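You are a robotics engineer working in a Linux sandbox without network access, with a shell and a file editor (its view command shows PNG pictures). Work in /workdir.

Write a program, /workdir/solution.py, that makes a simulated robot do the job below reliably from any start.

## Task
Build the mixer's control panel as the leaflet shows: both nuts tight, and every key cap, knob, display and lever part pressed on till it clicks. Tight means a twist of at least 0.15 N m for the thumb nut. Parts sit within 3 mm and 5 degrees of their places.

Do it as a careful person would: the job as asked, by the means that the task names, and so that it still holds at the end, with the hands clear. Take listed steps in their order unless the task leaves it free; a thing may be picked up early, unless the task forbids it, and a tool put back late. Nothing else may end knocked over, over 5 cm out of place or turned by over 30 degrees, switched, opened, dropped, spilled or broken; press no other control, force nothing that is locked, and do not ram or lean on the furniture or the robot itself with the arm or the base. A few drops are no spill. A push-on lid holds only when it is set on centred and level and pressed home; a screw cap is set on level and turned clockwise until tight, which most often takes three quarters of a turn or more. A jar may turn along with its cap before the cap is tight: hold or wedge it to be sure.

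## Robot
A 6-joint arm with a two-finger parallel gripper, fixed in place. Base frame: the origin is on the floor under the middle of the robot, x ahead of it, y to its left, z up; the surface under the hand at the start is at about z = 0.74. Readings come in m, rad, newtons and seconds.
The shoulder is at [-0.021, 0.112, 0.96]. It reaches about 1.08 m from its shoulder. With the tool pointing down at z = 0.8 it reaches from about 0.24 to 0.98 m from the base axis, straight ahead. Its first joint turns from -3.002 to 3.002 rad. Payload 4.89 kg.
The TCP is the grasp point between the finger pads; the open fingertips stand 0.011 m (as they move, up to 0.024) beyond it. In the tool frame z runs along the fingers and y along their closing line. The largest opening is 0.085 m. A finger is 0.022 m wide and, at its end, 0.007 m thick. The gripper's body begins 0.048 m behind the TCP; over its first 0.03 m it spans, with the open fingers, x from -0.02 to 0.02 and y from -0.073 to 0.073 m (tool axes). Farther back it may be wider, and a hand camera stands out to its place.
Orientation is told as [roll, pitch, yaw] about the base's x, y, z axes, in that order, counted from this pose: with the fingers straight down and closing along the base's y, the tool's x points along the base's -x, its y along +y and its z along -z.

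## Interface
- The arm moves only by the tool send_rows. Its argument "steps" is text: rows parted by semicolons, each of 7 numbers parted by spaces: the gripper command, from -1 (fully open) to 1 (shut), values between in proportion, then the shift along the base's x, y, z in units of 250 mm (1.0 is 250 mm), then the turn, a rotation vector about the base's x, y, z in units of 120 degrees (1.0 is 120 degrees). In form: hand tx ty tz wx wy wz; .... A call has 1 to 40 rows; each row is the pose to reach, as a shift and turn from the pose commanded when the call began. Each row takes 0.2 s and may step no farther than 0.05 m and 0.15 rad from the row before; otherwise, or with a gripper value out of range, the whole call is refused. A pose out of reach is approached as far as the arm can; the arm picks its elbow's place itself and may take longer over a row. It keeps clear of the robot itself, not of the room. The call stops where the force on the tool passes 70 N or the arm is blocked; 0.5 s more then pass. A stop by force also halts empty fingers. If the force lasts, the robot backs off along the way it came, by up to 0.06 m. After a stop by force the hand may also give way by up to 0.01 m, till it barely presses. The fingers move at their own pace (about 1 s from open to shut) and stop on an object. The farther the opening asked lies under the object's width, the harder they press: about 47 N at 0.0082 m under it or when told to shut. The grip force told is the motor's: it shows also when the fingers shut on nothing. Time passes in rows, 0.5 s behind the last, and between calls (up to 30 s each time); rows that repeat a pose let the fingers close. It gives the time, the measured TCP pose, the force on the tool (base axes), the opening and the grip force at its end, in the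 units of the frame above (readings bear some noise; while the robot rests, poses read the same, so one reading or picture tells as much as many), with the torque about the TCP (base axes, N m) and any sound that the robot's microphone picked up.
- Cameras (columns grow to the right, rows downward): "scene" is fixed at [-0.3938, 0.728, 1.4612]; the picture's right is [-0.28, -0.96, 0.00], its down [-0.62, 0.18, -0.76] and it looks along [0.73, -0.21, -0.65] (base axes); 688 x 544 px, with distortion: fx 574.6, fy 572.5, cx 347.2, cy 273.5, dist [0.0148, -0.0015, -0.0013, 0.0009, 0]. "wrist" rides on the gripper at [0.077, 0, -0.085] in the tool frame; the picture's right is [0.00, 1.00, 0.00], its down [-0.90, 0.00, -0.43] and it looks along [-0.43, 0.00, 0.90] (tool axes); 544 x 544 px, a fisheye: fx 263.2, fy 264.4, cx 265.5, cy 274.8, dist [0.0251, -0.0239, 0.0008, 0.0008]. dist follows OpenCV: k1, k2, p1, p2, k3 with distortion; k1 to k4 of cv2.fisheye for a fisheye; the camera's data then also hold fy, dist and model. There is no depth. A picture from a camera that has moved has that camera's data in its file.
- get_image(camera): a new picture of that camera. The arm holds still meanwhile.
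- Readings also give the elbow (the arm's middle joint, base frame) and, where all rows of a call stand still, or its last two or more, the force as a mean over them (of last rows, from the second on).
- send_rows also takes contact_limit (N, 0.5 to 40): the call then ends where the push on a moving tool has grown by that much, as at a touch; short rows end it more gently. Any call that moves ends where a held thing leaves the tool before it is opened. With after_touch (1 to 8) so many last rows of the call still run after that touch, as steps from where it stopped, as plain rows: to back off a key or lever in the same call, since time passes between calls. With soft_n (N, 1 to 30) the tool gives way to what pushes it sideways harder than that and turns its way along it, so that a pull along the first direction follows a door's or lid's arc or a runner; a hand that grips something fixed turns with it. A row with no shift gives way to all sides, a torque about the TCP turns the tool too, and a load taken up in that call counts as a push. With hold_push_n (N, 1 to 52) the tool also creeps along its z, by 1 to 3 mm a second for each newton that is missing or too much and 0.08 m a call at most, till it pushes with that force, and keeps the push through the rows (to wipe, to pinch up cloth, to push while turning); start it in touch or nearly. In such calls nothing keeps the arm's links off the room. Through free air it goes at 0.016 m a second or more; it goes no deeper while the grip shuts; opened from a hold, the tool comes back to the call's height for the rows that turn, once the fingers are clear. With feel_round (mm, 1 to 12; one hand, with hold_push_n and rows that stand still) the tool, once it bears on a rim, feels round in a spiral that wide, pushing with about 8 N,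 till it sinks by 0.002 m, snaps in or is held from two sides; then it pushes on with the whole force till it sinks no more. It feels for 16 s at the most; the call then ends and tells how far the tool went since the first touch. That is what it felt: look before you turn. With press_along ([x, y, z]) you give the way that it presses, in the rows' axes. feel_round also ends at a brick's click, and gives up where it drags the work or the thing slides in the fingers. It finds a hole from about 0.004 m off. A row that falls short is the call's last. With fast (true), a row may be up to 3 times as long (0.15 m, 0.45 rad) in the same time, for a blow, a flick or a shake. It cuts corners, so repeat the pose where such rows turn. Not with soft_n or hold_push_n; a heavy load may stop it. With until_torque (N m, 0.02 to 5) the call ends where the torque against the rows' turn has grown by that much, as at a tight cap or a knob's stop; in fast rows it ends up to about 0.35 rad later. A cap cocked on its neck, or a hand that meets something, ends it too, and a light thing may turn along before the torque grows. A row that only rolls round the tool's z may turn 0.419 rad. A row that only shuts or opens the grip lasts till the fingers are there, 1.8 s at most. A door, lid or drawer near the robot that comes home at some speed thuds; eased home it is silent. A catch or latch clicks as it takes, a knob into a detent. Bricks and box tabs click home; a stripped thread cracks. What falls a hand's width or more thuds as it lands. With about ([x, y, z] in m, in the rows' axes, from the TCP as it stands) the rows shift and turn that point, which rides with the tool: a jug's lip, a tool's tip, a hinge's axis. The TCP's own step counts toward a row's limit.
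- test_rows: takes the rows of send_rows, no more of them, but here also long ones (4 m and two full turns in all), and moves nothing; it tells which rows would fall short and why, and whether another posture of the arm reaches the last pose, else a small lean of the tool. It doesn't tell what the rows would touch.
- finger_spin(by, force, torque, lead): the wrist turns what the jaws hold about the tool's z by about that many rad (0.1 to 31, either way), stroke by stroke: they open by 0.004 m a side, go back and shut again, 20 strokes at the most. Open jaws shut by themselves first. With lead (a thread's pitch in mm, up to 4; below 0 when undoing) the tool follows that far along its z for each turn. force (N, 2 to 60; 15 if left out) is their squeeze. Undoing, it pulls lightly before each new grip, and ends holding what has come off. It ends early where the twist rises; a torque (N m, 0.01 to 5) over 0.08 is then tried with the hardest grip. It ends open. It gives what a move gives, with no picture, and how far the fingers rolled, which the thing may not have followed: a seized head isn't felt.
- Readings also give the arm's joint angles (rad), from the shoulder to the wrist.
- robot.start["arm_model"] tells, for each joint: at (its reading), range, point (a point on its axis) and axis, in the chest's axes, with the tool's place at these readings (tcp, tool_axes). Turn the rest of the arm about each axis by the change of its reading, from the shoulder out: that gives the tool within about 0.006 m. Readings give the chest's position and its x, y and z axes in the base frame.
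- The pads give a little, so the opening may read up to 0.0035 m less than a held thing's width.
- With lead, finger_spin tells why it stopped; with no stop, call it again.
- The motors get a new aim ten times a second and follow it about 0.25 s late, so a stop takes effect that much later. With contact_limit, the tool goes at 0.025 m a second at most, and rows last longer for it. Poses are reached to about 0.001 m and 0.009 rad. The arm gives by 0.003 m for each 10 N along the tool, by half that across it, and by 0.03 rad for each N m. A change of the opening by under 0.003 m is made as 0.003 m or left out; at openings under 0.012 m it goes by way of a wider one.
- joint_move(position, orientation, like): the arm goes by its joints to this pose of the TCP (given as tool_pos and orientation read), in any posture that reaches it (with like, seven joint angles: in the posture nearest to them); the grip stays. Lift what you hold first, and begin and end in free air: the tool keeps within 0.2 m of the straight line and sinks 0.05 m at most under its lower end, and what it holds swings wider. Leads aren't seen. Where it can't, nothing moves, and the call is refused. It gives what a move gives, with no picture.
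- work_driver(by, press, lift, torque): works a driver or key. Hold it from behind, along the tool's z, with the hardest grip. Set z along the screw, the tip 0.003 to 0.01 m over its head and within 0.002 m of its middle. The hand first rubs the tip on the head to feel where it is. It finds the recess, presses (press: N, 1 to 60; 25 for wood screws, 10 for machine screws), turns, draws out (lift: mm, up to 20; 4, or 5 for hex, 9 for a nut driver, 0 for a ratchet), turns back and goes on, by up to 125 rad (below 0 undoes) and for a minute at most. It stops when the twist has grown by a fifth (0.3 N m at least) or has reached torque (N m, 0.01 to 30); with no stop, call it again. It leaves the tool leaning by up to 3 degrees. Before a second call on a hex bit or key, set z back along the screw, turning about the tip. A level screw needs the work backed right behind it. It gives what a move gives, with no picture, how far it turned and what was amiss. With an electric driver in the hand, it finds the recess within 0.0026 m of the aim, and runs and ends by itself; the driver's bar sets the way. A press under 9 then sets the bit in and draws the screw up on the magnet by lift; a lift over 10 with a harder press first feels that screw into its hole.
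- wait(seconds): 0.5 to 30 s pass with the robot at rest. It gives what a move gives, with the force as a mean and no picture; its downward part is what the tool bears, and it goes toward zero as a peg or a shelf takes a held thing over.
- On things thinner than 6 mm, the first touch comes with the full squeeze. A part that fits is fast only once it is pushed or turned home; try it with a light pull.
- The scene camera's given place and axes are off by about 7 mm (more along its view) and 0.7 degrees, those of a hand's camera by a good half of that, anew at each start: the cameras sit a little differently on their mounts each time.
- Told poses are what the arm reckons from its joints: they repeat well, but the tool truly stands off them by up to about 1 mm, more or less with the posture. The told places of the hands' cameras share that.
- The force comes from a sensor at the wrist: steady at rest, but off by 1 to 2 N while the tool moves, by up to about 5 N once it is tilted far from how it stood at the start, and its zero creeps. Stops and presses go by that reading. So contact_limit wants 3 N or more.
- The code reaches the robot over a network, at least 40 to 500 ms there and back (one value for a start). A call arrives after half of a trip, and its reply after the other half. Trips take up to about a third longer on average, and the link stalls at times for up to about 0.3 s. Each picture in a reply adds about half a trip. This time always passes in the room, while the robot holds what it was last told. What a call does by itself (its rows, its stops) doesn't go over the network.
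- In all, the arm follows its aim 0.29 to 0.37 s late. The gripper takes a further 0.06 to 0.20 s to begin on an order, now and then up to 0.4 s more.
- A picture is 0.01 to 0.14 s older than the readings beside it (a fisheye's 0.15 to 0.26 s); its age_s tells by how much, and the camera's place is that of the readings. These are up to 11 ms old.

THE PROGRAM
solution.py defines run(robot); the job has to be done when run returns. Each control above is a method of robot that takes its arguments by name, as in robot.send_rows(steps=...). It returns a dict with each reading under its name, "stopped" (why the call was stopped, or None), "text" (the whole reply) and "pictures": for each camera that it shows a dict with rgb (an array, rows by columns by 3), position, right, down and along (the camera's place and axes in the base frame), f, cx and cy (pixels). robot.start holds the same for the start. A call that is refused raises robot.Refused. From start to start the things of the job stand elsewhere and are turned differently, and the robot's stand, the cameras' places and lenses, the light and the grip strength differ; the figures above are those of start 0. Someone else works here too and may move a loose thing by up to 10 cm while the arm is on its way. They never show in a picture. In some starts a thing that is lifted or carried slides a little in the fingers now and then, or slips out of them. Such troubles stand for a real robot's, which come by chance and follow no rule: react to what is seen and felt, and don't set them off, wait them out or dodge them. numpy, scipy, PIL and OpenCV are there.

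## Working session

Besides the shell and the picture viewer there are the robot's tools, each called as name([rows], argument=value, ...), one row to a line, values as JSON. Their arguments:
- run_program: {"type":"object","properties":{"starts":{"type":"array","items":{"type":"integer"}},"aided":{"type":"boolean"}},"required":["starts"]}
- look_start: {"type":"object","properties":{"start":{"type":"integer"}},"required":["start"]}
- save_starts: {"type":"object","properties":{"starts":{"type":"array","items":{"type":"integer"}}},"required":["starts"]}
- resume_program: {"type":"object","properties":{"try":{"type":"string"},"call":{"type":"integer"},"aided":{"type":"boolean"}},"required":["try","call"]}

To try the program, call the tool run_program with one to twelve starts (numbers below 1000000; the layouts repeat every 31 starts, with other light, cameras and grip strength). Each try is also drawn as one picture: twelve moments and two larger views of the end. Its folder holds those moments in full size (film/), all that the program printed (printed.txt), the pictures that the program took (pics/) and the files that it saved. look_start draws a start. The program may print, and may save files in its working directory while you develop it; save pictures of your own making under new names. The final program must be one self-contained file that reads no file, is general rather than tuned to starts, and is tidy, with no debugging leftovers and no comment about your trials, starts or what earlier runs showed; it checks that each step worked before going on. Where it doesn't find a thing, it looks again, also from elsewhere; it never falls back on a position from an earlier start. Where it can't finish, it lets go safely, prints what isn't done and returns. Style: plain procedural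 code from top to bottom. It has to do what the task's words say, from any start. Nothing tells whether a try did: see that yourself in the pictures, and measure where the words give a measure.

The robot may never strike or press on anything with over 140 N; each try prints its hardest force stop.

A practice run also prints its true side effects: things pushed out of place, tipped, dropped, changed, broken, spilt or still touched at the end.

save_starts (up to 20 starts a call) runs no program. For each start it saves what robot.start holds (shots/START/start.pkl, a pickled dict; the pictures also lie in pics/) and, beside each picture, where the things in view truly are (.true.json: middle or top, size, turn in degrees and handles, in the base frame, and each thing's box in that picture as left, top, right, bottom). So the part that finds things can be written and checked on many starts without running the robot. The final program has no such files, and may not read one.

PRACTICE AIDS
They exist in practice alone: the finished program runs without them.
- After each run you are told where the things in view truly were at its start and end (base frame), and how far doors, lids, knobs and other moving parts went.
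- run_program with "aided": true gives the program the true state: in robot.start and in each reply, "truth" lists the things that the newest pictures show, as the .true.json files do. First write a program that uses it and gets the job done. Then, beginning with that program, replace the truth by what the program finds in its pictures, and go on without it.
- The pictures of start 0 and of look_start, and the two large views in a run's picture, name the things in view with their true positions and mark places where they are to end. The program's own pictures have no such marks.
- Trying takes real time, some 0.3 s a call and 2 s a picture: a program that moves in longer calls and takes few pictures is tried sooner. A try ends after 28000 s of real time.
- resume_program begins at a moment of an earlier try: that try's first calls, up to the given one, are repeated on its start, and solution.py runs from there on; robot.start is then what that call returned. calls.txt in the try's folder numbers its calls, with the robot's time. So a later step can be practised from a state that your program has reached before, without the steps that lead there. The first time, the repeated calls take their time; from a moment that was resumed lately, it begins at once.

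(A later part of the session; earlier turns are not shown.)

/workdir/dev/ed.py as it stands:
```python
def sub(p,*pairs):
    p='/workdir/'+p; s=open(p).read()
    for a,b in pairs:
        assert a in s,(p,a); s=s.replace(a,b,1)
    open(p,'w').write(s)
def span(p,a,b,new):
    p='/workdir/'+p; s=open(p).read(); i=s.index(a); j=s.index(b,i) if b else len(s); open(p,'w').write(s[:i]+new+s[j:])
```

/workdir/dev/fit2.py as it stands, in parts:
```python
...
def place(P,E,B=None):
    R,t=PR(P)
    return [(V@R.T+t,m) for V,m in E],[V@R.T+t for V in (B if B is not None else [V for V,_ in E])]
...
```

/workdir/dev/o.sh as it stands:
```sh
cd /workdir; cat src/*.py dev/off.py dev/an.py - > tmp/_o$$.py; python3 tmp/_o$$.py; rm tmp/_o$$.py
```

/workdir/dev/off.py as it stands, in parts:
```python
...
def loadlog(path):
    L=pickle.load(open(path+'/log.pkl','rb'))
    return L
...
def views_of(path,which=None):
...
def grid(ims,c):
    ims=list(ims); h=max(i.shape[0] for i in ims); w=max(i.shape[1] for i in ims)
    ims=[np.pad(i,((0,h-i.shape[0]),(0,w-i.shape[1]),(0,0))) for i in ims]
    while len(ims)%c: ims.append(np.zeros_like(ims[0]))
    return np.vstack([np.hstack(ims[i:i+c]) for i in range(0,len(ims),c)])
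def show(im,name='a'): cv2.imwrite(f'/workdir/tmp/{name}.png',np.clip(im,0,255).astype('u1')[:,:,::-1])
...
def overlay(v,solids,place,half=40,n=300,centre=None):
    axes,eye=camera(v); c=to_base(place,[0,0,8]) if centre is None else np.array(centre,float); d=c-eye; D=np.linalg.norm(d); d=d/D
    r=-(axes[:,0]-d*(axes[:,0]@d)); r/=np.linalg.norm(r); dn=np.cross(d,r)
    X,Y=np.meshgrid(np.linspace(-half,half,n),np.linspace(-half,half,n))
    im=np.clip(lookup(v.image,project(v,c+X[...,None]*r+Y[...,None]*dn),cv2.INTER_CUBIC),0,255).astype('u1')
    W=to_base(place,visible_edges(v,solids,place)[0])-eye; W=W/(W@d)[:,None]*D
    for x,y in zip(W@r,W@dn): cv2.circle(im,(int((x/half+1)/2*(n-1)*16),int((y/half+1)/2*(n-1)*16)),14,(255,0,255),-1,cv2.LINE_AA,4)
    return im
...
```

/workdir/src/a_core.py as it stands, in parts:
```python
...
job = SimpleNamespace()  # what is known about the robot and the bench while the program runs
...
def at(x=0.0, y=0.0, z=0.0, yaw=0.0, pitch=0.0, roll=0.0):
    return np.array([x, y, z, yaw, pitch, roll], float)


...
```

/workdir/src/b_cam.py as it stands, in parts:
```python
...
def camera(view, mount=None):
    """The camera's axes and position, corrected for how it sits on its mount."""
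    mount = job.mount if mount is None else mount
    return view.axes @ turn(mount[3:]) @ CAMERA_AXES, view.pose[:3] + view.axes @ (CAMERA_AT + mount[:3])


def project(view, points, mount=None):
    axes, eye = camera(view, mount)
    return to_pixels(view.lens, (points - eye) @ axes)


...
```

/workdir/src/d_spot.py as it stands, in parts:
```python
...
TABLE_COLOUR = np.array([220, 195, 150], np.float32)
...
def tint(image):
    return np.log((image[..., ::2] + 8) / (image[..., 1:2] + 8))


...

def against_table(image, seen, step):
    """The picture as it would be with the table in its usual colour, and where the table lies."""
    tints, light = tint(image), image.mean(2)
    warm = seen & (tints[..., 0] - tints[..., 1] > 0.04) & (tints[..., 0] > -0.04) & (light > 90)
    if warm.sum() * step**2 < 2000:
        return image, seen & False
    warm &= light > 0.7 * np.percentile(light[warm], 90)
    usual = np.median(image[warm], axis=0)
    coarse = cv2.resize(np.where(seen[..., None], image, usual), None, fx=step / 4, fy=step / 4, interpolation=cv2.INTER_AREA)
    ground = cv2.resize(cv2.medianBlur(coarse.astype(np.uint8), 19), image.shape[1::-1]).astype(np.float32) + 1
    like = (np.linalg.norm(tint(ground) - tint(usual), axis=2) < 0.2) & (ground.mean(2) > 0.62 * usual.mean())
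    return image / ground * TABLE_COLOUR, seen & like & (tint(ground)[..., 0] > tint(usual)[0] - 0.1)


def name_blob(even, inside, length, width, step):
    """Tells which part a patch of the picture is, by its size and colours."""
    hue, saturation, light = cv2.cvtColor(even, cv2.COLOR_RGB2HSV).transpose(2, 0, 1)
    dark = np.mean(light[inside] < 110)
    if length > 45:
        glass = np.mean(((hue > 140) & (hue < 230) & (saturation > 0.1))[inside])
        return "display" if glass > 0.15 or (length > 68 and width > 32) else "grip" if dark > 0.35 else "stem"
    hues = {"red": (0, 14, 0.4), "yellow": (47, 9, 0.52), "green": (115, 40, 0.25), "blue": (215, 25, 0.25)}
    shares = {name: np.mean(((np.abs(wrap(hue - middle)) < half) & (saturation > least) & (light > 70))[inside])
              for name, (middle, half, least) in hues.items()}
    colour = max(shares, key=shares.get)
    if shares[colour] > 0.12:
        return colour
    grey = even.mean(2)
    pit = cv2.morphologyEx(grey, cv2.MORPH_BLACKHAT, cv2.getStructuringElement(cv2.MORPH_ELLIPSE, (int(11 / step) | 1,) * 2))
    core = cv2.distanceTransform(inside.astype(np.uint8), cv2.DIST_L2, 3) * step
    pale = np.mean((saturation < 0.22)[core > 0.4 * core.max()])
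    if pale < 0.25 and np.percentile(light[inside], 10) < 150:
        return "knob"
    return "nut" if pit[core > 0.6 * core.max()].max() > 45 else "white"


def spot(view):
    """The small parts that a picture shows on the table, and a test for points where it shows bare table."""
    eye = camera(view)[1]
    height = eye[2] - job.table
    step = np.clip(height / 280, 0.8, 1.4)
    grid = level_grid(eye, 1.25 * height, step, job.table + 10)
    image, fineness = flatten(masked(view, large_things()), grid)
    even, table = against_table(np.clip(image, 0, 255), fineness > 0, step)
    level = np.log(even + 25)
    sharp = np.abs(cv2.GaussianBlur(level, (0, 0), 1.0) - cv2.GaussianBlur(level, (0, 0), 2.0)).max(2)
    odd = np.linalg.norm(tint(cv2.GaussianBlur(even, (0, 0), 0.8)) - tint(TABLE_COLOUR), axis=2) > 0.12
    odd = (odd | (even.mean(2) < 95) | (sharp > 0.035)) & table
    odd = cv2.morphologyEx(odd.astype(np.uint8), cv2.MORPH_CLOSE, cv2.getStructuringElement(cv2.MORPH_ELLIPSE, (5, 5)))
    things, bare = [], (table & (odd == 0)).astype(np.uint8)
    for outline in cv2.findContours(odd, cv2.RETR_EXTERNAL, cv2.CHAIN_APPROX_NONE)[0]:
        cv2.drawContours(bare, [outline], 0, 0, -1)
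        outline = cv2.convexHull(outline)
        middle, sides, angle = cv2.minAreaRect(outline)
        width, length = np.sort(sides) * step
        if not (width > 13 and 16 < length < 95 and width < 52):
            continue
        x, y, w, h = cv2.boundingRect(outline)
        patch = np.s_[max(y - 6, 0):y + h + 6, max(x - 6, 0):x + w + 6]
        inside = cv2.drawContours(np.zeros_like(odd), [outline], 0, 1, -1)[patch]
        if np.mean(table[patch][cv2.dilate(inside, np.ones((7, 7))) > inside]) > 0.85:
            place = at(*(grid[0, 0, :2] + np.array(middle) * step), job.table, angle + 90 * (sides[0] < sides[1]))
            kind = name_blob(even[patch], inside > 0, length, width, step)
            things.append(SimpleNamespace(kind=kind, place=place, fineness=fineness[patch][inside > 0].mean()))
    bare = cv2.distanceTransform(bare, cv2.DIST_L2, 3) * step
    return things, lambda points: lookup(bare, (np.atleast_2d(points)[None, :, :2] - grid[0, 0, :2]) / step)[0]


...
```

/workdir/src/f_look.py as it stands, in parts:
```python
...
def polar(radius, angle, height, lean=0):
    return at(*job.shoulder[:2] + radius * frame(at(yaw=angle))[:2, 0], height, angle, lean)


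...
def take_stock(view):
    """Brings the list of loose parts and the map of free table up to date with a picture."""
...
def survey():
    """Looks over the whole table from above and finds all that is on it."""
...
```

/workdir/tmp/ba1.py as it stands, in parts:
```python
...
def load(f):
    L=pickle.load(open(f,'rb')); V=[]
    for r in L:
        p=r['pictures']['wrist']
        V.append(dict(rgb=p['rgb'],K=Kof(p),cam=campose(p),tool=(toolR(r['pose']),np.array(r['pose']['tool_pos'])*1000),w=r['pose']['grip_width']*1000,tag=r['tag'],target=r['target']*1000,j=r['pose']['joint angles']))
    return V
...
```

```bash
cd /workdir; for s in 3 5 6 7 8 10; do echo == $s; sed 's/, /,/g' runs/017_start$s/dbg.txt | grep -v -E "follow|search|survey" | grep -B1 -A2 -E "TROUBLE" | grep -v -E "^--" | cut -c1-150 | sed 's/a move fell short: stopped in//; s/; the comm.*//' | head -22; done; echo == 10; grep -E "examine" runs/017_start10/dbg.txt | tail -n 12 | sed 's/, /,/g' | cut -c1-110; grep -h calibrated runs/017*/dbg.txt | sed 's/, /,/g' | cut -c1-120
```

```text
== 3
[163] took green [-0.34,-1.19,-0.23,-0.01,0.0,0.0] 0.0
[164] TROUBLE the grasp missed
[169] examine green [642.25,307.09,739.83,18.91,-0.0,0.0] 0.97 {'green': 20.2}
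[173] took green [0.15,0.31,-0.43,0.17,0.11,-0.0] 20.2
== 5
[129] took red [0.01,0.24,-0.26,-0.31,0.11,0.11] 0.0
[130] TROUBLE the grasp missed
[135] examine red [80.89,695.05,738.66,116.25,-0.0,0.0] 1.0 {'red': 18.4}
[139] took red [0.21,0.15,0.14,0.47,-0.0,0.23] 20.0
[347] took stem [0.28,-0.05,-0.18,0.3,0.03,0.09] 17.9
[349] TROUBLE  row 14: the held thing left the tool
[354] LOST [619.18,256.78,790.09,-145.09,-12.91,0.1] stem584,235
[356] examine stem [585.33,234.97,738.66,-135.08,-0.0,0.0] 0.76 {'stem': 16.7}
[360] took stem [0.01,-0.14,-0.28,-0.22,-0.19,0.14] 17.9
[362] TROUBLE  row 16: the held thing left the tool
[367] LOST [579.6,210.01,789.37,-158.28,-0.02,-0.16]
[369] examine knob [609.66,454.03,738.66,-180.0,-0.0,0.0] 0.37 {'knob': 0.5}
== 6
[167] took green [-0.15,0.23,0.38,-0.09,0.0,0.0] 0.0
[168] TROUBLE the grasp missed
[173] examine green [619.85,328.33,738.82,143.56,-0.0,0.0] 0.82 {'green': 31.9}
[177] took green [0.55,0.07,0.28,0.17,0.17,-0.11] 19.9
[212] took green [0.59,0.39,-0.12,0.15,-0.0,0.4] 19.9
[214] TROUBLE  row 8: the held thing left the tool
[219] LOST [650.5,336.5,818.81,-7.91,0.17,-0.17] yellow694,421 green770,261
[221] examine green [772.22,260.77,738.82,25.63,-0.0,0.0] 0.79 {'green': 12.7}
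[225] took green [-0.32,0.33,-0.52,-0.13,0.11,0.11] 14.7
[226] TROUBLE the grasp missed
[229] examine green [771.56,258.63,738.82,26.39,-0.0,0.0] 0.71 {'green': 21.9}
[233] took green [-0.26,-0.63,0.08,-0.09,-0.11,0.17] 14.7
[234] TROUBLE the grasp missed
[237] examine green [774.38,256.8,738.82,26.74,-0.0,0.0] 0.82 {'green': 30.9}
[241] took green [0.02,0.2,1.08,0.25,0.4,-0.0] 14.7
[242] TROUBLE the grasp missed
[245] examine green [775.18,254.94,738.82,26.78,-0.0,0.0] 0.79 {'green': 40.0}
[249] took green [-0.18,-0.14,0.88,-0.08,0.0,-0.23] 14.7
[250] TROUBLE the grasp missed
== 7
[38] plate in hand [-16.55,-129.44,-33.97,-90.67,-1.16,-0.15] 0.99
[39] TROUBLE  row 4: the held thing left the tool
[45] LOST [396.59,849.26,878.43,58.64,-0.88,0.02] knob450,758 white348,973 white428,964 nut332,943 white388,924 white365,880 stem304,890 white326,805
[72] took plate [0.47,-0.02,0.45,0.27,0.29,-0.17] 8.8
[414] took grip [0.33,-0.37,-0.55,0.26,0.17,0.11] 20.0
[415] TROUBLE  row 3: the held thing left the tool
[420] LOST [671.37,511.76,790.05,63.77,0.17,0.11] grip640,503
[422] examine grip [639.9,502.94,739.95,60.69,-0.0,0.0] 0.66 {'grip': 16.8}
== 8
[351] took stem [0.37,-0.08,-0.03,-0.19,-0.29,-0.23] 17.9
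[353] TROUBLE  row 9: the held thing left the tool
[358] LOST [678.36,547.67,789.86,72.02,0.11,-0.0] stem651,549
[360] examine stem [651.57,550.46,739.23,61.8,-0.0,0.0] 0.79 {'stem': 17.4}
== 10
== 10
[242] examine knob [313.7,544.67,739.31,45.0,-0.0,0.0] 1.0 {'knob': 9.7}
[244] examine white [724.39,330.7,739.31,143.84,-0.0,0.0] 0.95 {'white': 3.3}
[246] examine yellow [668.27,470.45,739.31,71.01,-0.0,0.0] 0.92 {'white': 0.3,'yellow': 10.3}
[248] examine blue [896.0,381.4,739.31,174.48,-0.0,0.0] 1.0 {'blue': 8.8}
[264] examine stem [425.32,369.51,739.31,148.62,-0.0,0.0] 0.68 {'stem': 9.2}
[266] examine knob [324.32,471.68,739.31,90.0,-0.0,0.0] 1.0 {'knob': 11.2}
[268] examine grip [531.19,290.29,739.31,166.45,-0.0,0.0] 0.69 {'display': 0.5,'grip': 10.6}
[270] examine grip [613.48,246.41,739.31,78.62,-0.0,0.0] 0.34 {'grip': 0.5}
[272] examine knob [313.76,544.83,739.31,90.0,-0.0,0.0] 1.0 {'knob': 9.6}
[274] examine white [724.33,330.94,739.31,144.0,-0.0,0.0] 0.84 {'white': 3.3}
[276] examine yellow [668.34,470.51,739.31,71.18,-0.0,0.0] 1.0 {'yellow': 10.5,'green': 0.9}
[278] examine blue [896.0,381.37,739.31,-96.13,-0.0,0.0] 1.0 {'blue': 8.9}
[26] calibrated 13 [478.5,581.64,739.31,-53.82,-0.0,0.0] [1.18,-2.32,-7.38,0.39,-0.05,0.06] 0.91
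[26] calibrated 13 [479.56,521.66,739.83,35.79,-0.0,0.0] [-6.82,1.96,4.87,-0.38,0.05,-0.09] 0.94
[26] calibrated 13 [390.05,573.43,739.66,-45.06,-0.0,0.0] [-3.24,-1.57,-2.26,-0.04,-0.03,-0.46] 0.92
[26] calibrated 13 [329.96,562.29,738.66,49.85,-0.0,0.0] [0.77,-3.2,2.36,-0.25,0.03,0.07] 0.95
[26] calibrated 13 [529.46,502.52,738.82,-44.93,-0.0,0.0] [2.08,4.53,0.23,0.1,0.08,-0.17] 0.94
[24] calibrated 12 [480.02,610.2,739.95,43.54,-0.0,0.0] [-1.64,0.26,1.5,-0.29,-0.04,0.44] 0.96
[26] calibrated 13 [511.85,500.06,739.23,-41.68,-0.0,0.0] [1.34,-0.66,4.11,-0.03,-0.08,0.27] 0.94
[22] calibrated 11 [595.32,571.36,739.45,-44.2,-0.0,0.0] [0.48,1.86,-4.83,0.11,-0.69,0.06] 0.95
```

```bash
cd /workdir; sed 's/, /,/g' runs/017_start5/dbg.txt | awk -F'[][]' '$2>340' | grep -E "examine|survey" | cut -c1-170 | head -12; grep survey runs/017_start10/dbg.txt | sed 's/, /,/g; s/\[[^]]*\] \[[^]]*\]//' | cut -c1-330; dev/o.sh <<'E'
ims=[]
def zoom(p,c,xy,half=60):
    v=views_of(p,[c])[0]; return overlay(v,[],at(*xy,740),half,280)
L=loadlog('runs/017_start5'); last=[i for i,e in enumerate(L) if e[0]=='get_image']
V=views_of('runs/017_start10',range(15)); job.mount=at()
for v in V[:7]:
    px=project(v,np.array([455.,271,747]))
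    if np.hypot(*(px-270))<255: ims.append(overlay(v,[],at(455,271,740),70,280))
ims=ims[:2]+[zoom('runs/017_start6',221,(772,260),35),zoom('runs/017_start6',229,(772,260),35)]
V=views_of('runs/017_start5',range(360,417)); b=sorted(V,key=lambda v:np.linalg.norm(camera(v)[1]-[556,127,740]))
ims+=[overlay(v,[],at(556,127,740),90,280) for v in b[:2]]
ims+=[zoom('runs/017_start7',422,(640,503),45),zoom('runs/017_start8',360,(651,550),45)]
show(grid(ims,4))
E
```

```text
[343] examine stem [582.02,264.53,738.66,-80.04,-0.0,0.0] 0.71 {'stem': 37.6,'knob': 0.5}
[356] examine stem [585.33,234.97,738.66,-135.08,-0.0,0.0] 0.76 {'stem': 16.7}
[369] examine knob [609.66,454.03,738.66,-180.0,-0.0,0.0] 0.37 {'knob': 0.5}
[383] survey [330.11,561.6,738.66,49.96,-0.0,0.0] [0.77,-3.2,2.36,-0.25,0.03,0.07] grip620,478
[385] examine grip [620.4,477.58,738.66,68.21,-0.0,0.0] 0.63 {'grip': 10.2,'display': 0.5}
[399] survey [329.96,561.6,738.66,49.97,-0.0,0.0] [0.77,-3.2,2.36,-0.25,0.03,0.07] grip619,478
[401] examine grip [620.33,477.4,738.66,68.41,-0.0,0.0] 0.67 {'grip': 10.2,'display': 0.5}
[415] survey [330.0,561.74,738.66,49.97,-0.0,0.0] [0.77,-3.2,2.36,-0.25,0.03,0.07] grip620,478
[14] survey  yellow667,470 green583,398 green638,390 stem423,370 white723,331 grip531,289 display627,245 red232,722 red261,569 knob311,543 nut359,513 knob321,472 blue894,381 nut821,283 green791,247 red74,778 red210,536
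[232] survey  yellow668,469 stem424,369 white723,330 grip532,289 display627,244 knob312,543 knob322,471 blue894,381
[262] survey  yellow668,470 stem424,370 white724,330 grip532,289 display627,245 knob312,543 knob322,471 blue894,380
[292] survey  yellow668,470 stem424,369 white724,330 grip531,289 display627,244 knob311,544 knob322,471 blue894,380
```

View /workdir/tmp/a.png

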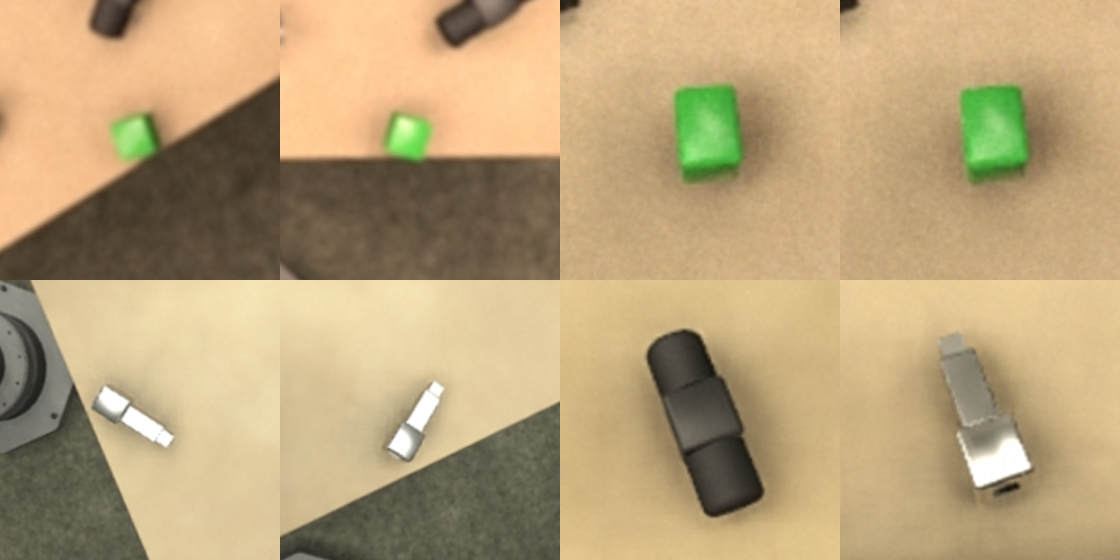

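```bash
cd /workdir; cp -r src tmp/src_017; python3 - <<'E'
exec(open('/workdir/dev/ed.py').read())
span('src/d_spot.py','def against_table(','def name_blob(','''def disc(size):
    return cv2.getStructuringElement(cv2.MORPH_ELLIPSE, (int(size) | 1,) * 2)


def inside_by(mask, step):
    """How far each pixel lies inside a mask."""
    return cv2.distanceTransform(mask.astype(np.uint8), cv2.DIST_L2, 5) * step


def against_table(image, seen, step):
    """The picture as it would be with the table in its usual colour, and where the table lies."""
    tints, light = tint(cv2.GaussianBlur(image, (0, 0), 1)), image.mean(2)
    warm = seen & (tints[..., 0] - tints[..., 1] > 0.04) & (tints[..., 0] > -0.04) & (light > 90)
    if warm.sum() * step**2 < 2000:
        return image, seen & False
    usual = np.median(image[warm & (light > 0.7 * np.percentile(light[warm], 90))], axis=0)
    wood = seen & (np.linalg.norm(tints - tint(usual), axis=2) < 0.2) & (tints[..., 0] > tint(usual)[0] - 0.1)
    wood = inside_by(wood & (light > 0.58 * usual.mean()), step) > 5
    table = seen & (inside_by(inside_by(~wood, step) < 65, step) > 62)
    coarse = cv2.resize(np.where(table[..., None], image, usual), None, fx=step / 4, fy=step / 4, interpolation=cv2.INTER_AREA)
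    ground = cv2.resize(cv2.medianBlur(coarse.astype(np.uint8), 19), image.shape[1::-1]).astype(np.float32) + 1
    return image / ground * TABLE_COLOUR, table


''')
sub('src/d_spot.py',('cv2.getStructuringElement(cv2.MORPH_ELLIPSE, (int(11 / step) | 1,) * 2))','disc(11 / step))'),
('core = cv2.distanceTransform(inside.astype(np.uint8), cv2.DIST_L2, 3) * step','core = inside_by(inside, step)'),
('''    level = np.log(even + 25)
    sharp = np.abs(cv2.GaussianBlur(level, (0, 0), 1.0) - cv2.GaussianBlur(level, (0, 0), 2.0)).max(2)
''','''    level, weight = np.log(even + 25), np.float32(table)[..., None].repeat(3, 2) + 1e-4
    fine, coarse = (cv2.GaussianBlur(level * weight, (0, 0), blur) / cv2.GaussianBlur(weight, (0, 0), blur) for blur in (1, 2))
    sharp = np.abs(fine - coarse).max(2)
'''),
('''cv2.MORPH_CLOSE, cv2.getStructuringElement(cv2.MORPH_ELLIPSE, (5, 5)))
''','''cv2.MORPH_CLOSE, disc(5))
    odd &= (inside_by(table, step) > 4) | cv2.morphologyEx(odd, cv2.MORPH_OPEN, disc(6 / step))
'''),
('''        if np.mean(table[patch][cv2.dilate(inside, np.ones((7, 7))) > inside]) > 0.85:
''','''        free = np.mean(table[patch][cv2.dilate(inside, np.ones((7, 7))) > inside])
        if free > 0.6:
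'''),
('''            things.append(SimpleNamespace(kind=kind, place=place, fineness=fineness[patch][inside > 0].mean()))
    bare = cv2.distanceTransform(bare, cv2.DIST_L2, 3) * step
''','''            things.append(SimpleNamespace(kind=kind, place=place, fineness=free**3 * fineness[patch][inside > 0].mean()))
    bare = inside_by(bare, step)
'''))
E
cat > tmp/t_stock.py <<'E'
import sys
from collections import Counter
WANT=Counter(nut=2,red=4,green=4,blue=1,white=1,yellow=1,knob=2,display=1,stem=1,grip=1)
def prep(p):
    import os
    f='/workdir/tmp/prep_'+p.split('/')[-1]+'.pkl'; V=views_of(p,range(15))[:7]
    job.held, job.plate_on, job.fitted, job.leaflet, job.opening = None, False, [], None, 30
    job.spots = np.array([polar(r, a, 760)[:3] for r in range(480, 861, 20) for a in range(8, 88, 2)]); job.room = np.zeros(len(job.spots))
    if not os.path.exists(f):
        it=iter(V); g=globals(); keep=g['shoot'],g['go'],g['dbg']; g['shoot']=lambda:next(it); g['go']=g['dbg']=lambda *a,**k:None
        job.mount_doubt=at(4,4,4,.5,.5,.5); job.loose=[]; survey(); g['shoot'],g['go'],g['dbg']=keep
        pickle.dump((job.panel,job.plate,job.leaflet,job.mount,job.table),open(f,'wb'))
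    job.panel,job.plate,job.leaflet,job.mount,job.table=pickle.load(open(f,'rb')); job.loose=[]
    return V
def stock_report(paths):
    for p in paths:
        V=prep(p)
        for v in V: take_stock(v)
        C=Counter(t.kind for t in job.loose)
        print(p[-8:],len(job.loose),'missing',dict(WANT-C),'extra',[(t.kind,*t.place[:2].astype(int).tolist(),round(float(t.fineness),2)) for k in C-WANT for t in sorted([t for t in job.loose if t.kind==k],key=lambda t:t.fineness)[:(C-WANT)[k]]])
E
(cat tmp/t_stock.py; echo "stock_report(sorted(glob.glob('runs/013*'))+['runs/016_start1','runs/016_start2'])") | dev/o.sh > tmp/o1.txt & (cat tmp/t_stock.py; echo "stock_report(sorted(glob.glob('runs/017*')))") | dev/o.sh > tmp/o2.txt; wait; cat tmp/o1.txt tmp/o2.txt
```

```text
_start10 22 missing {} extra [('stem', 429, 147, 0.21), ('grip', 166, 1121, 0.07), ('display', 193, 396, 0.18), ('knob', 958, 235, 0.08)]
7_start3 26 missing {} extra [('stem', -19, 424, 0.11), ('stem', 368, 174, 0.27), ('stem', 341, 306, 0.36), ('display', 121, 336, 0.16), ('display', 429, 332, 0.22), ('display', 582, 289, 0.58), ('knob', 243, 1124, 0.07), ('grip', 941, 143, 0.06)]
7_start4 22 missing {} extra [('knob', 988, 625, 0.08), ('knob', 955, 293, 0.08), ('knob', 962, 654, 0.09), ('grip', 104, 1126, 0.06)]
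7_start5 21 missing {} extra [('grip', 946, 219, 0.06), ('grip', 161, 1112, 0.06), ('grip', 999, 618, 0.09)]
7_start6 26 missing {'yellow': 1} extra [('white', 500, 310, 0.61), ('nut', 309, 356, 0.39), ('display', 436, 153, 0.18), ('display', 187, 395, 0.22), ('grip', 82, 891, 0.05), ('grip', 944, 80, 0.06), ('grip', 302, 1115, 0.07), ('grip', 1164, 294, 0.08), ('grip', 129, 343, 0.12)]
7_start7 24 missing {} extra [('grip', 943, 145, 0.06), ('grip', 234, 1117, 0.07), ('grip', 1167, 365, 0.07), ('stem', 189, 398, 0.29), ('stem', 430, 148, 0.34), ('display', 866, 453, 0.09)]
7_start8 26 missing {} extra [('green', 304, 1114, 0.08), ('knob', 82, 888, 0.06), ('grip', 940, 74, 0.06), ('grip', 1163, 293, 0.07), ('grip', 132, 343, 0.12), ('display', 435, 152, 0.19), ('display', 190, 396, 0.21), ('display', 463, 343, 0.4)]
7_start9 22 missing {} extra [('display', 609, 335, 0.54), ('grip', 950, 84, 0.05), ('grip', 88, 897, 0.06), ('grip', 308, 1121, 0.07)]Traceback (most recent call last):
  File "/workdir/tmp/_o3913.py", line 1325, in <module>
    stock_report(sorted(glob.glob('runs/013*'))+['runs/016_start1','runs/016_start2'])
    ~~~~~~~~~~~~^^^^^^^^^^^^^^^^^^^^^^^^^^^^^^^^^^^^^^^^^^^^^^^^^^^^^^^^^^^^^^^^^^^^^^
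  File "/workdir/tmp/_o3913.py", line 1321, in stock_report
    V=prep(p)
  File "/workdir/tmp/_o3913.py", line 1315, in prep
    job.mount_doubt=at(4,4,4,.5,.5,.5); job.loose=[]; survey(); g['shoot'],g['go'],g['dbg']=keep
                                                      ~~~~~~^^
  File "/workdir/tmp/_o3913.py", line 838, in survey
    views.append(shoot())
                 ~~~~~^^
  File "/workdir/tmp/_o3913.py", line 1314, in <lambda>
    it=iter(V); g=globals(); keep=g['shoot'],g['go'],g['dbg']; g['shoot']=lambda:next(it); g['go']=g['dbg']=lambda *a,**k:None
                                                                                 ~~~~^^^^
StopIteration
```

```bash
cd /workdir; ls; wc -l src/*.py; ls runs | tail -30; nproc
```

```text
dev
pics
runs
shots
solution.py
src
start0
tmp
  220 src/a_core.py
   82 src/b_cam.py
  162 src/c_fit.py
  121 src/d_spot.py
  178 src/e_plan.py
  166 src/f_look.py
  288 src/g_job.py
 1217 total
007_start0
008_start0
009_start0
010_start0
011_start0
012_start0
013_start42
013_start43
013_start49
013_start50
013_start56
013_start57
014_start0
015_start0
016_start1
016_start2
016_start3
016_start4
016_start5
016_start6
016_start7
016_start8
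017_start10
017_start3
017_start4
017_start5
017_start6
017_start7
017_start8
017_start9
2
```

```bash
cd /workdir; cat src/a_core.py src/b_cam.py
```

```text
"""Builds the mixer's control panel in the leaflet's order.

Lengths are in mm and angles in degrees. A pose of the hand is (x, y, z, yaw, lean, side): lean tips
the fingers forward about their closing line, side tips them along it. A place of a thing is
(x, y, z, yaw, pitch, roll) in the same form, taken at the middle of its foot.
"""
from itertools import pairwise, product
from types import SimpleNamespace

import cv2
import numpy as np
from scipy.optimize import least_squares
from scipy.spatial.transform import Rotation

job = SimpleNamespace()  # what is known about the robot and the bench while the program runs


# ------------------------------------------------------------------ geometry

DOWN = np.diag([-1.0, 1.0, -1.0])


def turn(vector):
    return Rotation.from_rotvec(np.radians(vector)).as_matrix()


def wrap(angle, period=360.0):
    return (angle + period / 2) % period - period / 2


def at(x=0.0, y=0.0, z=0.0, yaw=0.0, pitch=0.0, roll=0.0):
    return np.array([x, y, z, yaw, pitch, roll], float)


def frame(place):
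    return turn([0, 0, place[3]]) @ turn([place[5], -place[4], 0])


def place_of(point, axes):
    _, _, z, w = Rotation.from_matrix(axes).as_quat()
    yaw = wrap(2 * np.degrees(np.arctan2(z, w)))
    tip = Rotation.from_matrix(turn([0, 0, -yaw]) @ axes).as_rotvec(degrees=True)
    return np.array([*point, yaw, -tip[1], tip[0]])


def to_base(place, points):
    return np.asarray(points, float) @ frame(place).T + place[:3]


def to_local(place, points):
    return (np.asarray(points, float) - place[:3]) @ frame(place)


def compose(outer, inner):
    return place_of(to_base(outer, inner[:3]), frame(outer) @ frame(inner))


def inverse(place):
    return place_of(to_local(place, np.zeros(3)), frame(place).T)


def raised(pose, height):
    return pose + at(z=height)


def apart(a, b):
    return np.hypot(a[0] - b[0], a[1] - b[1])


# ------------------------------------------------------------------ the kit


def solid(x, y, low, high, length, width=None, edges=None, shade=0):
    """An upright box, or a cylinder where no width is given.

    edges names those to look for in a picture: "outline", "top", "both" of these, the "far" edges of
    the top, or the near edges of a "hole". shade is 1 where it is brighter than its surroundings
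    and -1 where it is darker.
    """
    if width is None:
        angles = np.arange(24) * np.pi / 12
        ring = np.c_[np.cos(angles), np.sin(angles)] * length / 2
    else:
        ring = np.array([[1, 1], [-1, 1], [-1, -1], [1, -1]]) * [length / 2, width / 2]
    corners = np.array([[x + a, y + b, z] for z in (low, high) for a, b in ring])
    return SimpleNamespace(corners=corners, edges=edges, shade=shade)


def moved(solids, place):
    return [SimpleNamespace(**{**vars(s), "corners": to_base(place, s.corners)}) for s in solids]


def corners_of(solids, place):
    return [to_base(place, s.corners) for s in solids]


def extent(solids):
    corners = np.vstack([s.corners for s in solids])
    return corners.min(0), corners.max(0)


CAP_COLOURS = ("red", "green", "blue", "white", "yellow")
KEYS = [("red", x, -8) for x in (-95, -67, -39, -11)] + [("green", x, -52) for x in (-95, -67, -39, -11)]
KEYS += [("blue", 41, -8), ("white", 26, -52), ("yellow", 56, -52)]
STUDS, SHAFTS, HEADER, LEVER = [(-108, 58), (108, 58)], [(32, 46), (66, 46)], (-30, 46), (96, -31)
RIM = 33.0

# The leaflet's steps after the face plate: the part, its seat on the chassis, and the top of what takes it.
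STEPS = [("nut", at(x, y, 36), 48) for x, y in STUDS]
STEPS += [(colour, at(x, y, 37), 42.8) for colour, x, y in KEYS]
STEPS += [("knob", at(x, y, 36.6), 46.5) for x, y in SHAFTS]
STEPS += [("display", at(*HEADER, 36), 44), ("upright stem", at(*LEVER, 38), 49), ("grip", at(*LEVER, 83), 90)]

POSTS = {(x, y): [solid(x, y, 27, 37.6, 15, 15, "outline", -1), solid(x, y, 37.6, 42.8, 9.2, 9.2, "top", 1)]
         for _, x, y in KEYS}
POSTS |= {p: [solid(*p, 27, 34, 12, None, "top", 1), solid(*p, 34, 48, 5.2, None, "outline")] for p in STUDS}
POSTS |= {p: [solid(*p, 27, 36, 10.3, None, "top", 1), solid(*p, 36, 46.5, 4.8, None, "outline")] for p in SHAFTS}
POSTS[HEADER] = [solid(*HEADER, 27, 37.5, 52, 16, "outline", -1), solid(*HEADER, 37.5, 44, 38, 6, "top", 1)]
POSTS[LEVER] = [solid(*LEVER, 27, 38, 20, 26, "top"), solid(*LEVER, 38, 49, 8, 8, "top")]

CUTOUTS = {(x, y): solid(x, y, 0, 3, 18, 18, "hole") for _, x, y in KEYS}
CUTOUTS |= {p: solid(*p, 0, 3, 7.4, None, "hole") for p in STUDS}
CUTOUTS |= {p: solid(*p, 0, 3, 15, None, "hole") for p in SHAFTS}
CUTOUTS |= {HEADER: solid(*HEADER, 0, 3, 55, 19, "hole"), LEVER: solid(*LEVER, 0, 3, 23, 29, "hole")}
HANDLES = [solid(x, -15, 22, 31, 9, 79) for x in (-130, 130)]
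HANDLES += [solid(x, y, 3, 22, 11) for x in (-130, 130) for y in (-50, 20)]

# Each part's x runs along the finger pads and its y along their closing line.
SHAPES = {colour: [solid(0, 0, 0, 14.5, 19, 19, "outline")] for colour in CAP_COLOURS}
SHAPES |= {
    "nut": [solid(0, 0, 4, 16.3, 21.8, None, "both"), solid(0, 0, 16.2, 16.3, 6.5, None, "top", -1)],
    "knob": [solid(0, 0, 0, 18, 18.8, None, "outline", -1), solid(0, 0, 18, 18.3, 15.2, None, "top", 1)],
    "display": [solid(0, 0, 0, 15.3, 71.3, 30.8, "outline", -1), solid(0, 0, 15.3, 15.5, 63.3, 23.2, "top", 1)],
    "grip": [solid(0, 0, 0, 20, 19.5, 19, "outline", -1),
             *moved([solid(0, 0, -28.5, 28.5, 17.2, None, "outline", -1)], at(z=10.4, pitch=90))],
    "stem": [solid(-16, 0, 0, 18, 20, 17.6, "both"), solid(6.5, 0, 3, 14, 25, 11.6, "both"),
             solid(22.5, 0, 4.5, 12, 7, 8, "both")],
    "upright stem": [solid(0, 0, 0, 20, 17.6, 17.6, "both"), solid(0, 0, 20, 45, 11.6, 11.6, "both"),
                     solid(0, 0, 45, 52, 8, 8, "both")],
    "plate": [solid(0, 0, 0, 3, 280, 160, "far"), *CUTOUTS.values(), *HANDLES],
    "chassis": [solid(0, 0, 0, 27, 280, 160), solid(0, 0, RIM - 0.2, RIM, 280, 160, "far", -1),
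                *(s for post in POSTS.values() for s in post)],
    "leaflet": moved([solid(0, 158, -0.2, 0, 420, 300, "top"), solid(126, 53, -0.2, 0, 120, 68, "top", -1),
                      solid(0, 146, -0.2, 0, 402, 87, "top")], at(roll=60)),
}


# ------------------------------------------------------------------ readings and plain moves


def note(reply):
    job.reply = reply
    axes = Rotation.from_euler("xyz", reply["orientation"]).as_matrix()
    job.pose = place_of(1000 * np.array(reply["tool_pos"]), axes)
    job.width = 1000 * reply["grip_width"]
    job.sounds += " " + str(reply.get("heard") or "")
    return reply


def bearing(point):
    return np.degrees(np.arctan2(point[1] - job.shoulder[1], point[0] - job.shoulder[0]))


def unwound(pose):
    """The same pose with its yaw counted the way the wrist can turn."""
    pose = np.array(pose, float)
    ahead = bearing(pose) - 10
    pose[3] = ahead + wrap(pose[3] - ahead)
    return pose


def between(waypoints, step=45.0):
    """Poses along a way, turning about the middle of what the hand holds."""
    pivot, poses = job.held.place[:3] if job.held else np.zeros(3), []
    for a, b in pairwise(waypoints):
        a, b = (np.r_[to_base(pose, pivot), unwound(pose)[3:]] for pose in (a, b))
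        swing = np.linalg.norm(b[3:] - a[3:])
        count = max((np.linalg.norm(b[:3] - a[:3]) + np.radians(swing) * np.linalg.norm(pivot)) / step, swing / 8, 0.001)
        poses += [np.r_[to_base(p, -pivot), p[3:]] for p in np.linspace(a, b, int(np.ceil(count)) + 1)[1:]]
    return poses


def send(poses, **options):
    grip = np.clip(1 - 2 * job.opening / 85, -1, 1)
    rows = []
    for pose in poses:
        swing = Rotation.from_matrix(frame(pose) @ frame(job.pose).T).as_rotvec(degrees=True)
        rows.append(" ".join("%.6f" % v for v in (grip, *(pose[:3] - job.pose[:3]) / 250, *swing / 120)))
    return note(job.robot.send_rows(steps="; ".join(rows), **options))


def move(*waypoints, step=45.0, rest=1, **options):
    """Goes through the waypoints; tells whether it got there without a stop."""
    poses = between([job.pose, *waypoints], step)
    poses += poses[-1:] * rest
    while poses:
        near = np.linalg.norm(np.array(poses)[:, 3:] - poses[0][3:], axis=1) < 150
        count = min(40, len(poses) if near.all() else np.argmin(near))
        if send(poses[:count], **options)["stopped"]:
            return False
        poses = poses[count:]
    return np.linalg.norm(job.pose[:3] - waypoints[-1][:3]) < 15


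def go(*waypoints, **options):
    if not move(*waypoints, **options):
        raise RuntimeError("a move fell short: %s" % (job.reply["stopped"] or "out of reach"))


def settle(pose, within=0.3):
    """Trims the hand onto a pose in free air."""
    for _ in range(4):
        if np.abs(job.pose[:2] - pose[:2]).max() < within and np.abs(wrap(job.pose[3:] - pose[3:])).max() < within:
            break
        go(pose)


def set_opening(opening):
    job.opening = opening
    send([job.pose] * 3)


# ------------------------------------------------------------------ the wrist camera

CAMERA_AT = np.array([77.0, 0.0, -85.0])
CAMERA_AXES = turn([0, -25.4, 0]) @ turn([0, 0, 90])


def reach_of_tips(opening):
    """How far the fingertips stand beyond the TCP."""
    return np.interp(opening, [0, 10, 20, 30, 45, 60, 85], [23.7, 24.2, 24.1, 23.5, 21.5, 18.9, 11])


def hand_solids(opening):
    """The gripper's outline in the tool's axes, drawn a little too large."""
    gap, tip = opening / 2 - 1.5, reach_of_tips(opening) + 2
    solids = [solid(0, 0, -100, -45, 46, 130).corners]
    for side in (1, -1):
        finger = (gap, tip), (gap + 11, tip), (gap, tip - 42), (gap + 18, tip - 42)
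        link = (gap - 4, tip - 40), (gap + 18, tip - 40), (0, -55), (64, -55), (gap / 2 + 45, -40)
        solids.append(np.array([[x, side * y, z] for x in (-13, 13) for y, z in finger]))
        solids.append(np.array([[x, side * y, z] for x in (-20, 20) for y, z in link]))
    return solids


def to_pixels(lens, rays):
    across = np.hypot(rays[..., 0], rays[..., 1]) + 1e-9
    angle = np.arctan2(across, rays[..., 2])
    scale = angle * np.polyval([*lens[:3:-1], 1], angle**2) / across
    return rays[..., :2] * scale[..., None] * lens[:2] + lens[2:4]


def clear_pixels(lens, shape, opening):
    """Where a picture shows the room rather than the gripper or the lens's dark rim."""
    mask = np.zeros(shape, np.uint8)
    cv2.circle(mask, (int(lens[2]), int(lens[3])), int(lens[0]), 1, -1)
    mask[:4] = mask[-4:] = mask[:, :4] = mask[:, -4:] = 0
    for corners in hand_solids(opening):
        points = np.linspace(corners[:, None], corners[None], 6).reshape(-1, 3)
        outline = cv2.convexHull(to_pixels(lens, (points - CAMERA_AT) @ CAMERA_AXES).astype(np.int32))
        cv2.fillConvexPoly(mask, outline, 0)
    return mask


def shoot():
    picture = job.robot.get_image(camera="wrist")["pictures"]["wrist"]
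    lens = np.array([picture["f"], picture["fy"], picture["cx"], picture["cy"], *picture["dist"]])
    told = np.stack([picture["right"], picture["down"], picture["along"]], 1) @ CAMERA_AXES.T
    axes = Rotation.from_matrix([told, frame(job.pose) @ DOWN]).mean().as_matrix()
    image = picture["rgb"].astype(np.float32)
    return SimpleNamespace(image=image, lens=lens, axes=axes, pose=job.pose.copy(),
                           clear=clear_pixels(lens, image.shape[:2], job.width))


def camera(view, mount=None):
    """The camera's axes and position, corrected for how it sits on its mount."""
    mount = job.mount if mount is None else mount
    return view.axes @ turn(mount[3:]) @ CAMERA_AXES, view.pose[:3] + view.axes @ (CAMERA_AT + mount[:3])


def project(view, points, mount=None):
    axes, eye = camera(view, mount)
    return to_pixels(view.lens, (points - eye) @ axes)


def lookup(image, pixels, method=cv2.INTER_LINEAR):
    pixels = pixels.astype(np.float32)
    return cv2.remap(image, pixels[..., 0], pixels[..., 1], method)


def level_grid(centre, half, step, height):
    ticks = np.arange(-round(half / step), round(half / step) + 1) * step
    x, y = np.meshgrid(centre[0] + ticks, centre[1] + ticks)
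    return np.dstack([x, y, np.full_like(x, height)])


def flatten(view, grid):
    """The picture laid onto a grid of points, and how finely it shows each of them (0 where hidden)."""
    pixels = project(view, grid)
    rays = camera(view)[1] - grid
    fineness = lookup(view.clear, pixels, cv2.INTER_NEAREST) * view.lens[0] * np.abs(rays[..., 2]) / (rays**2).sum(-1)
    return lookup(view.image, pixels, cv2.INTER_CUBIC), fineness.astype(np.float32)
```

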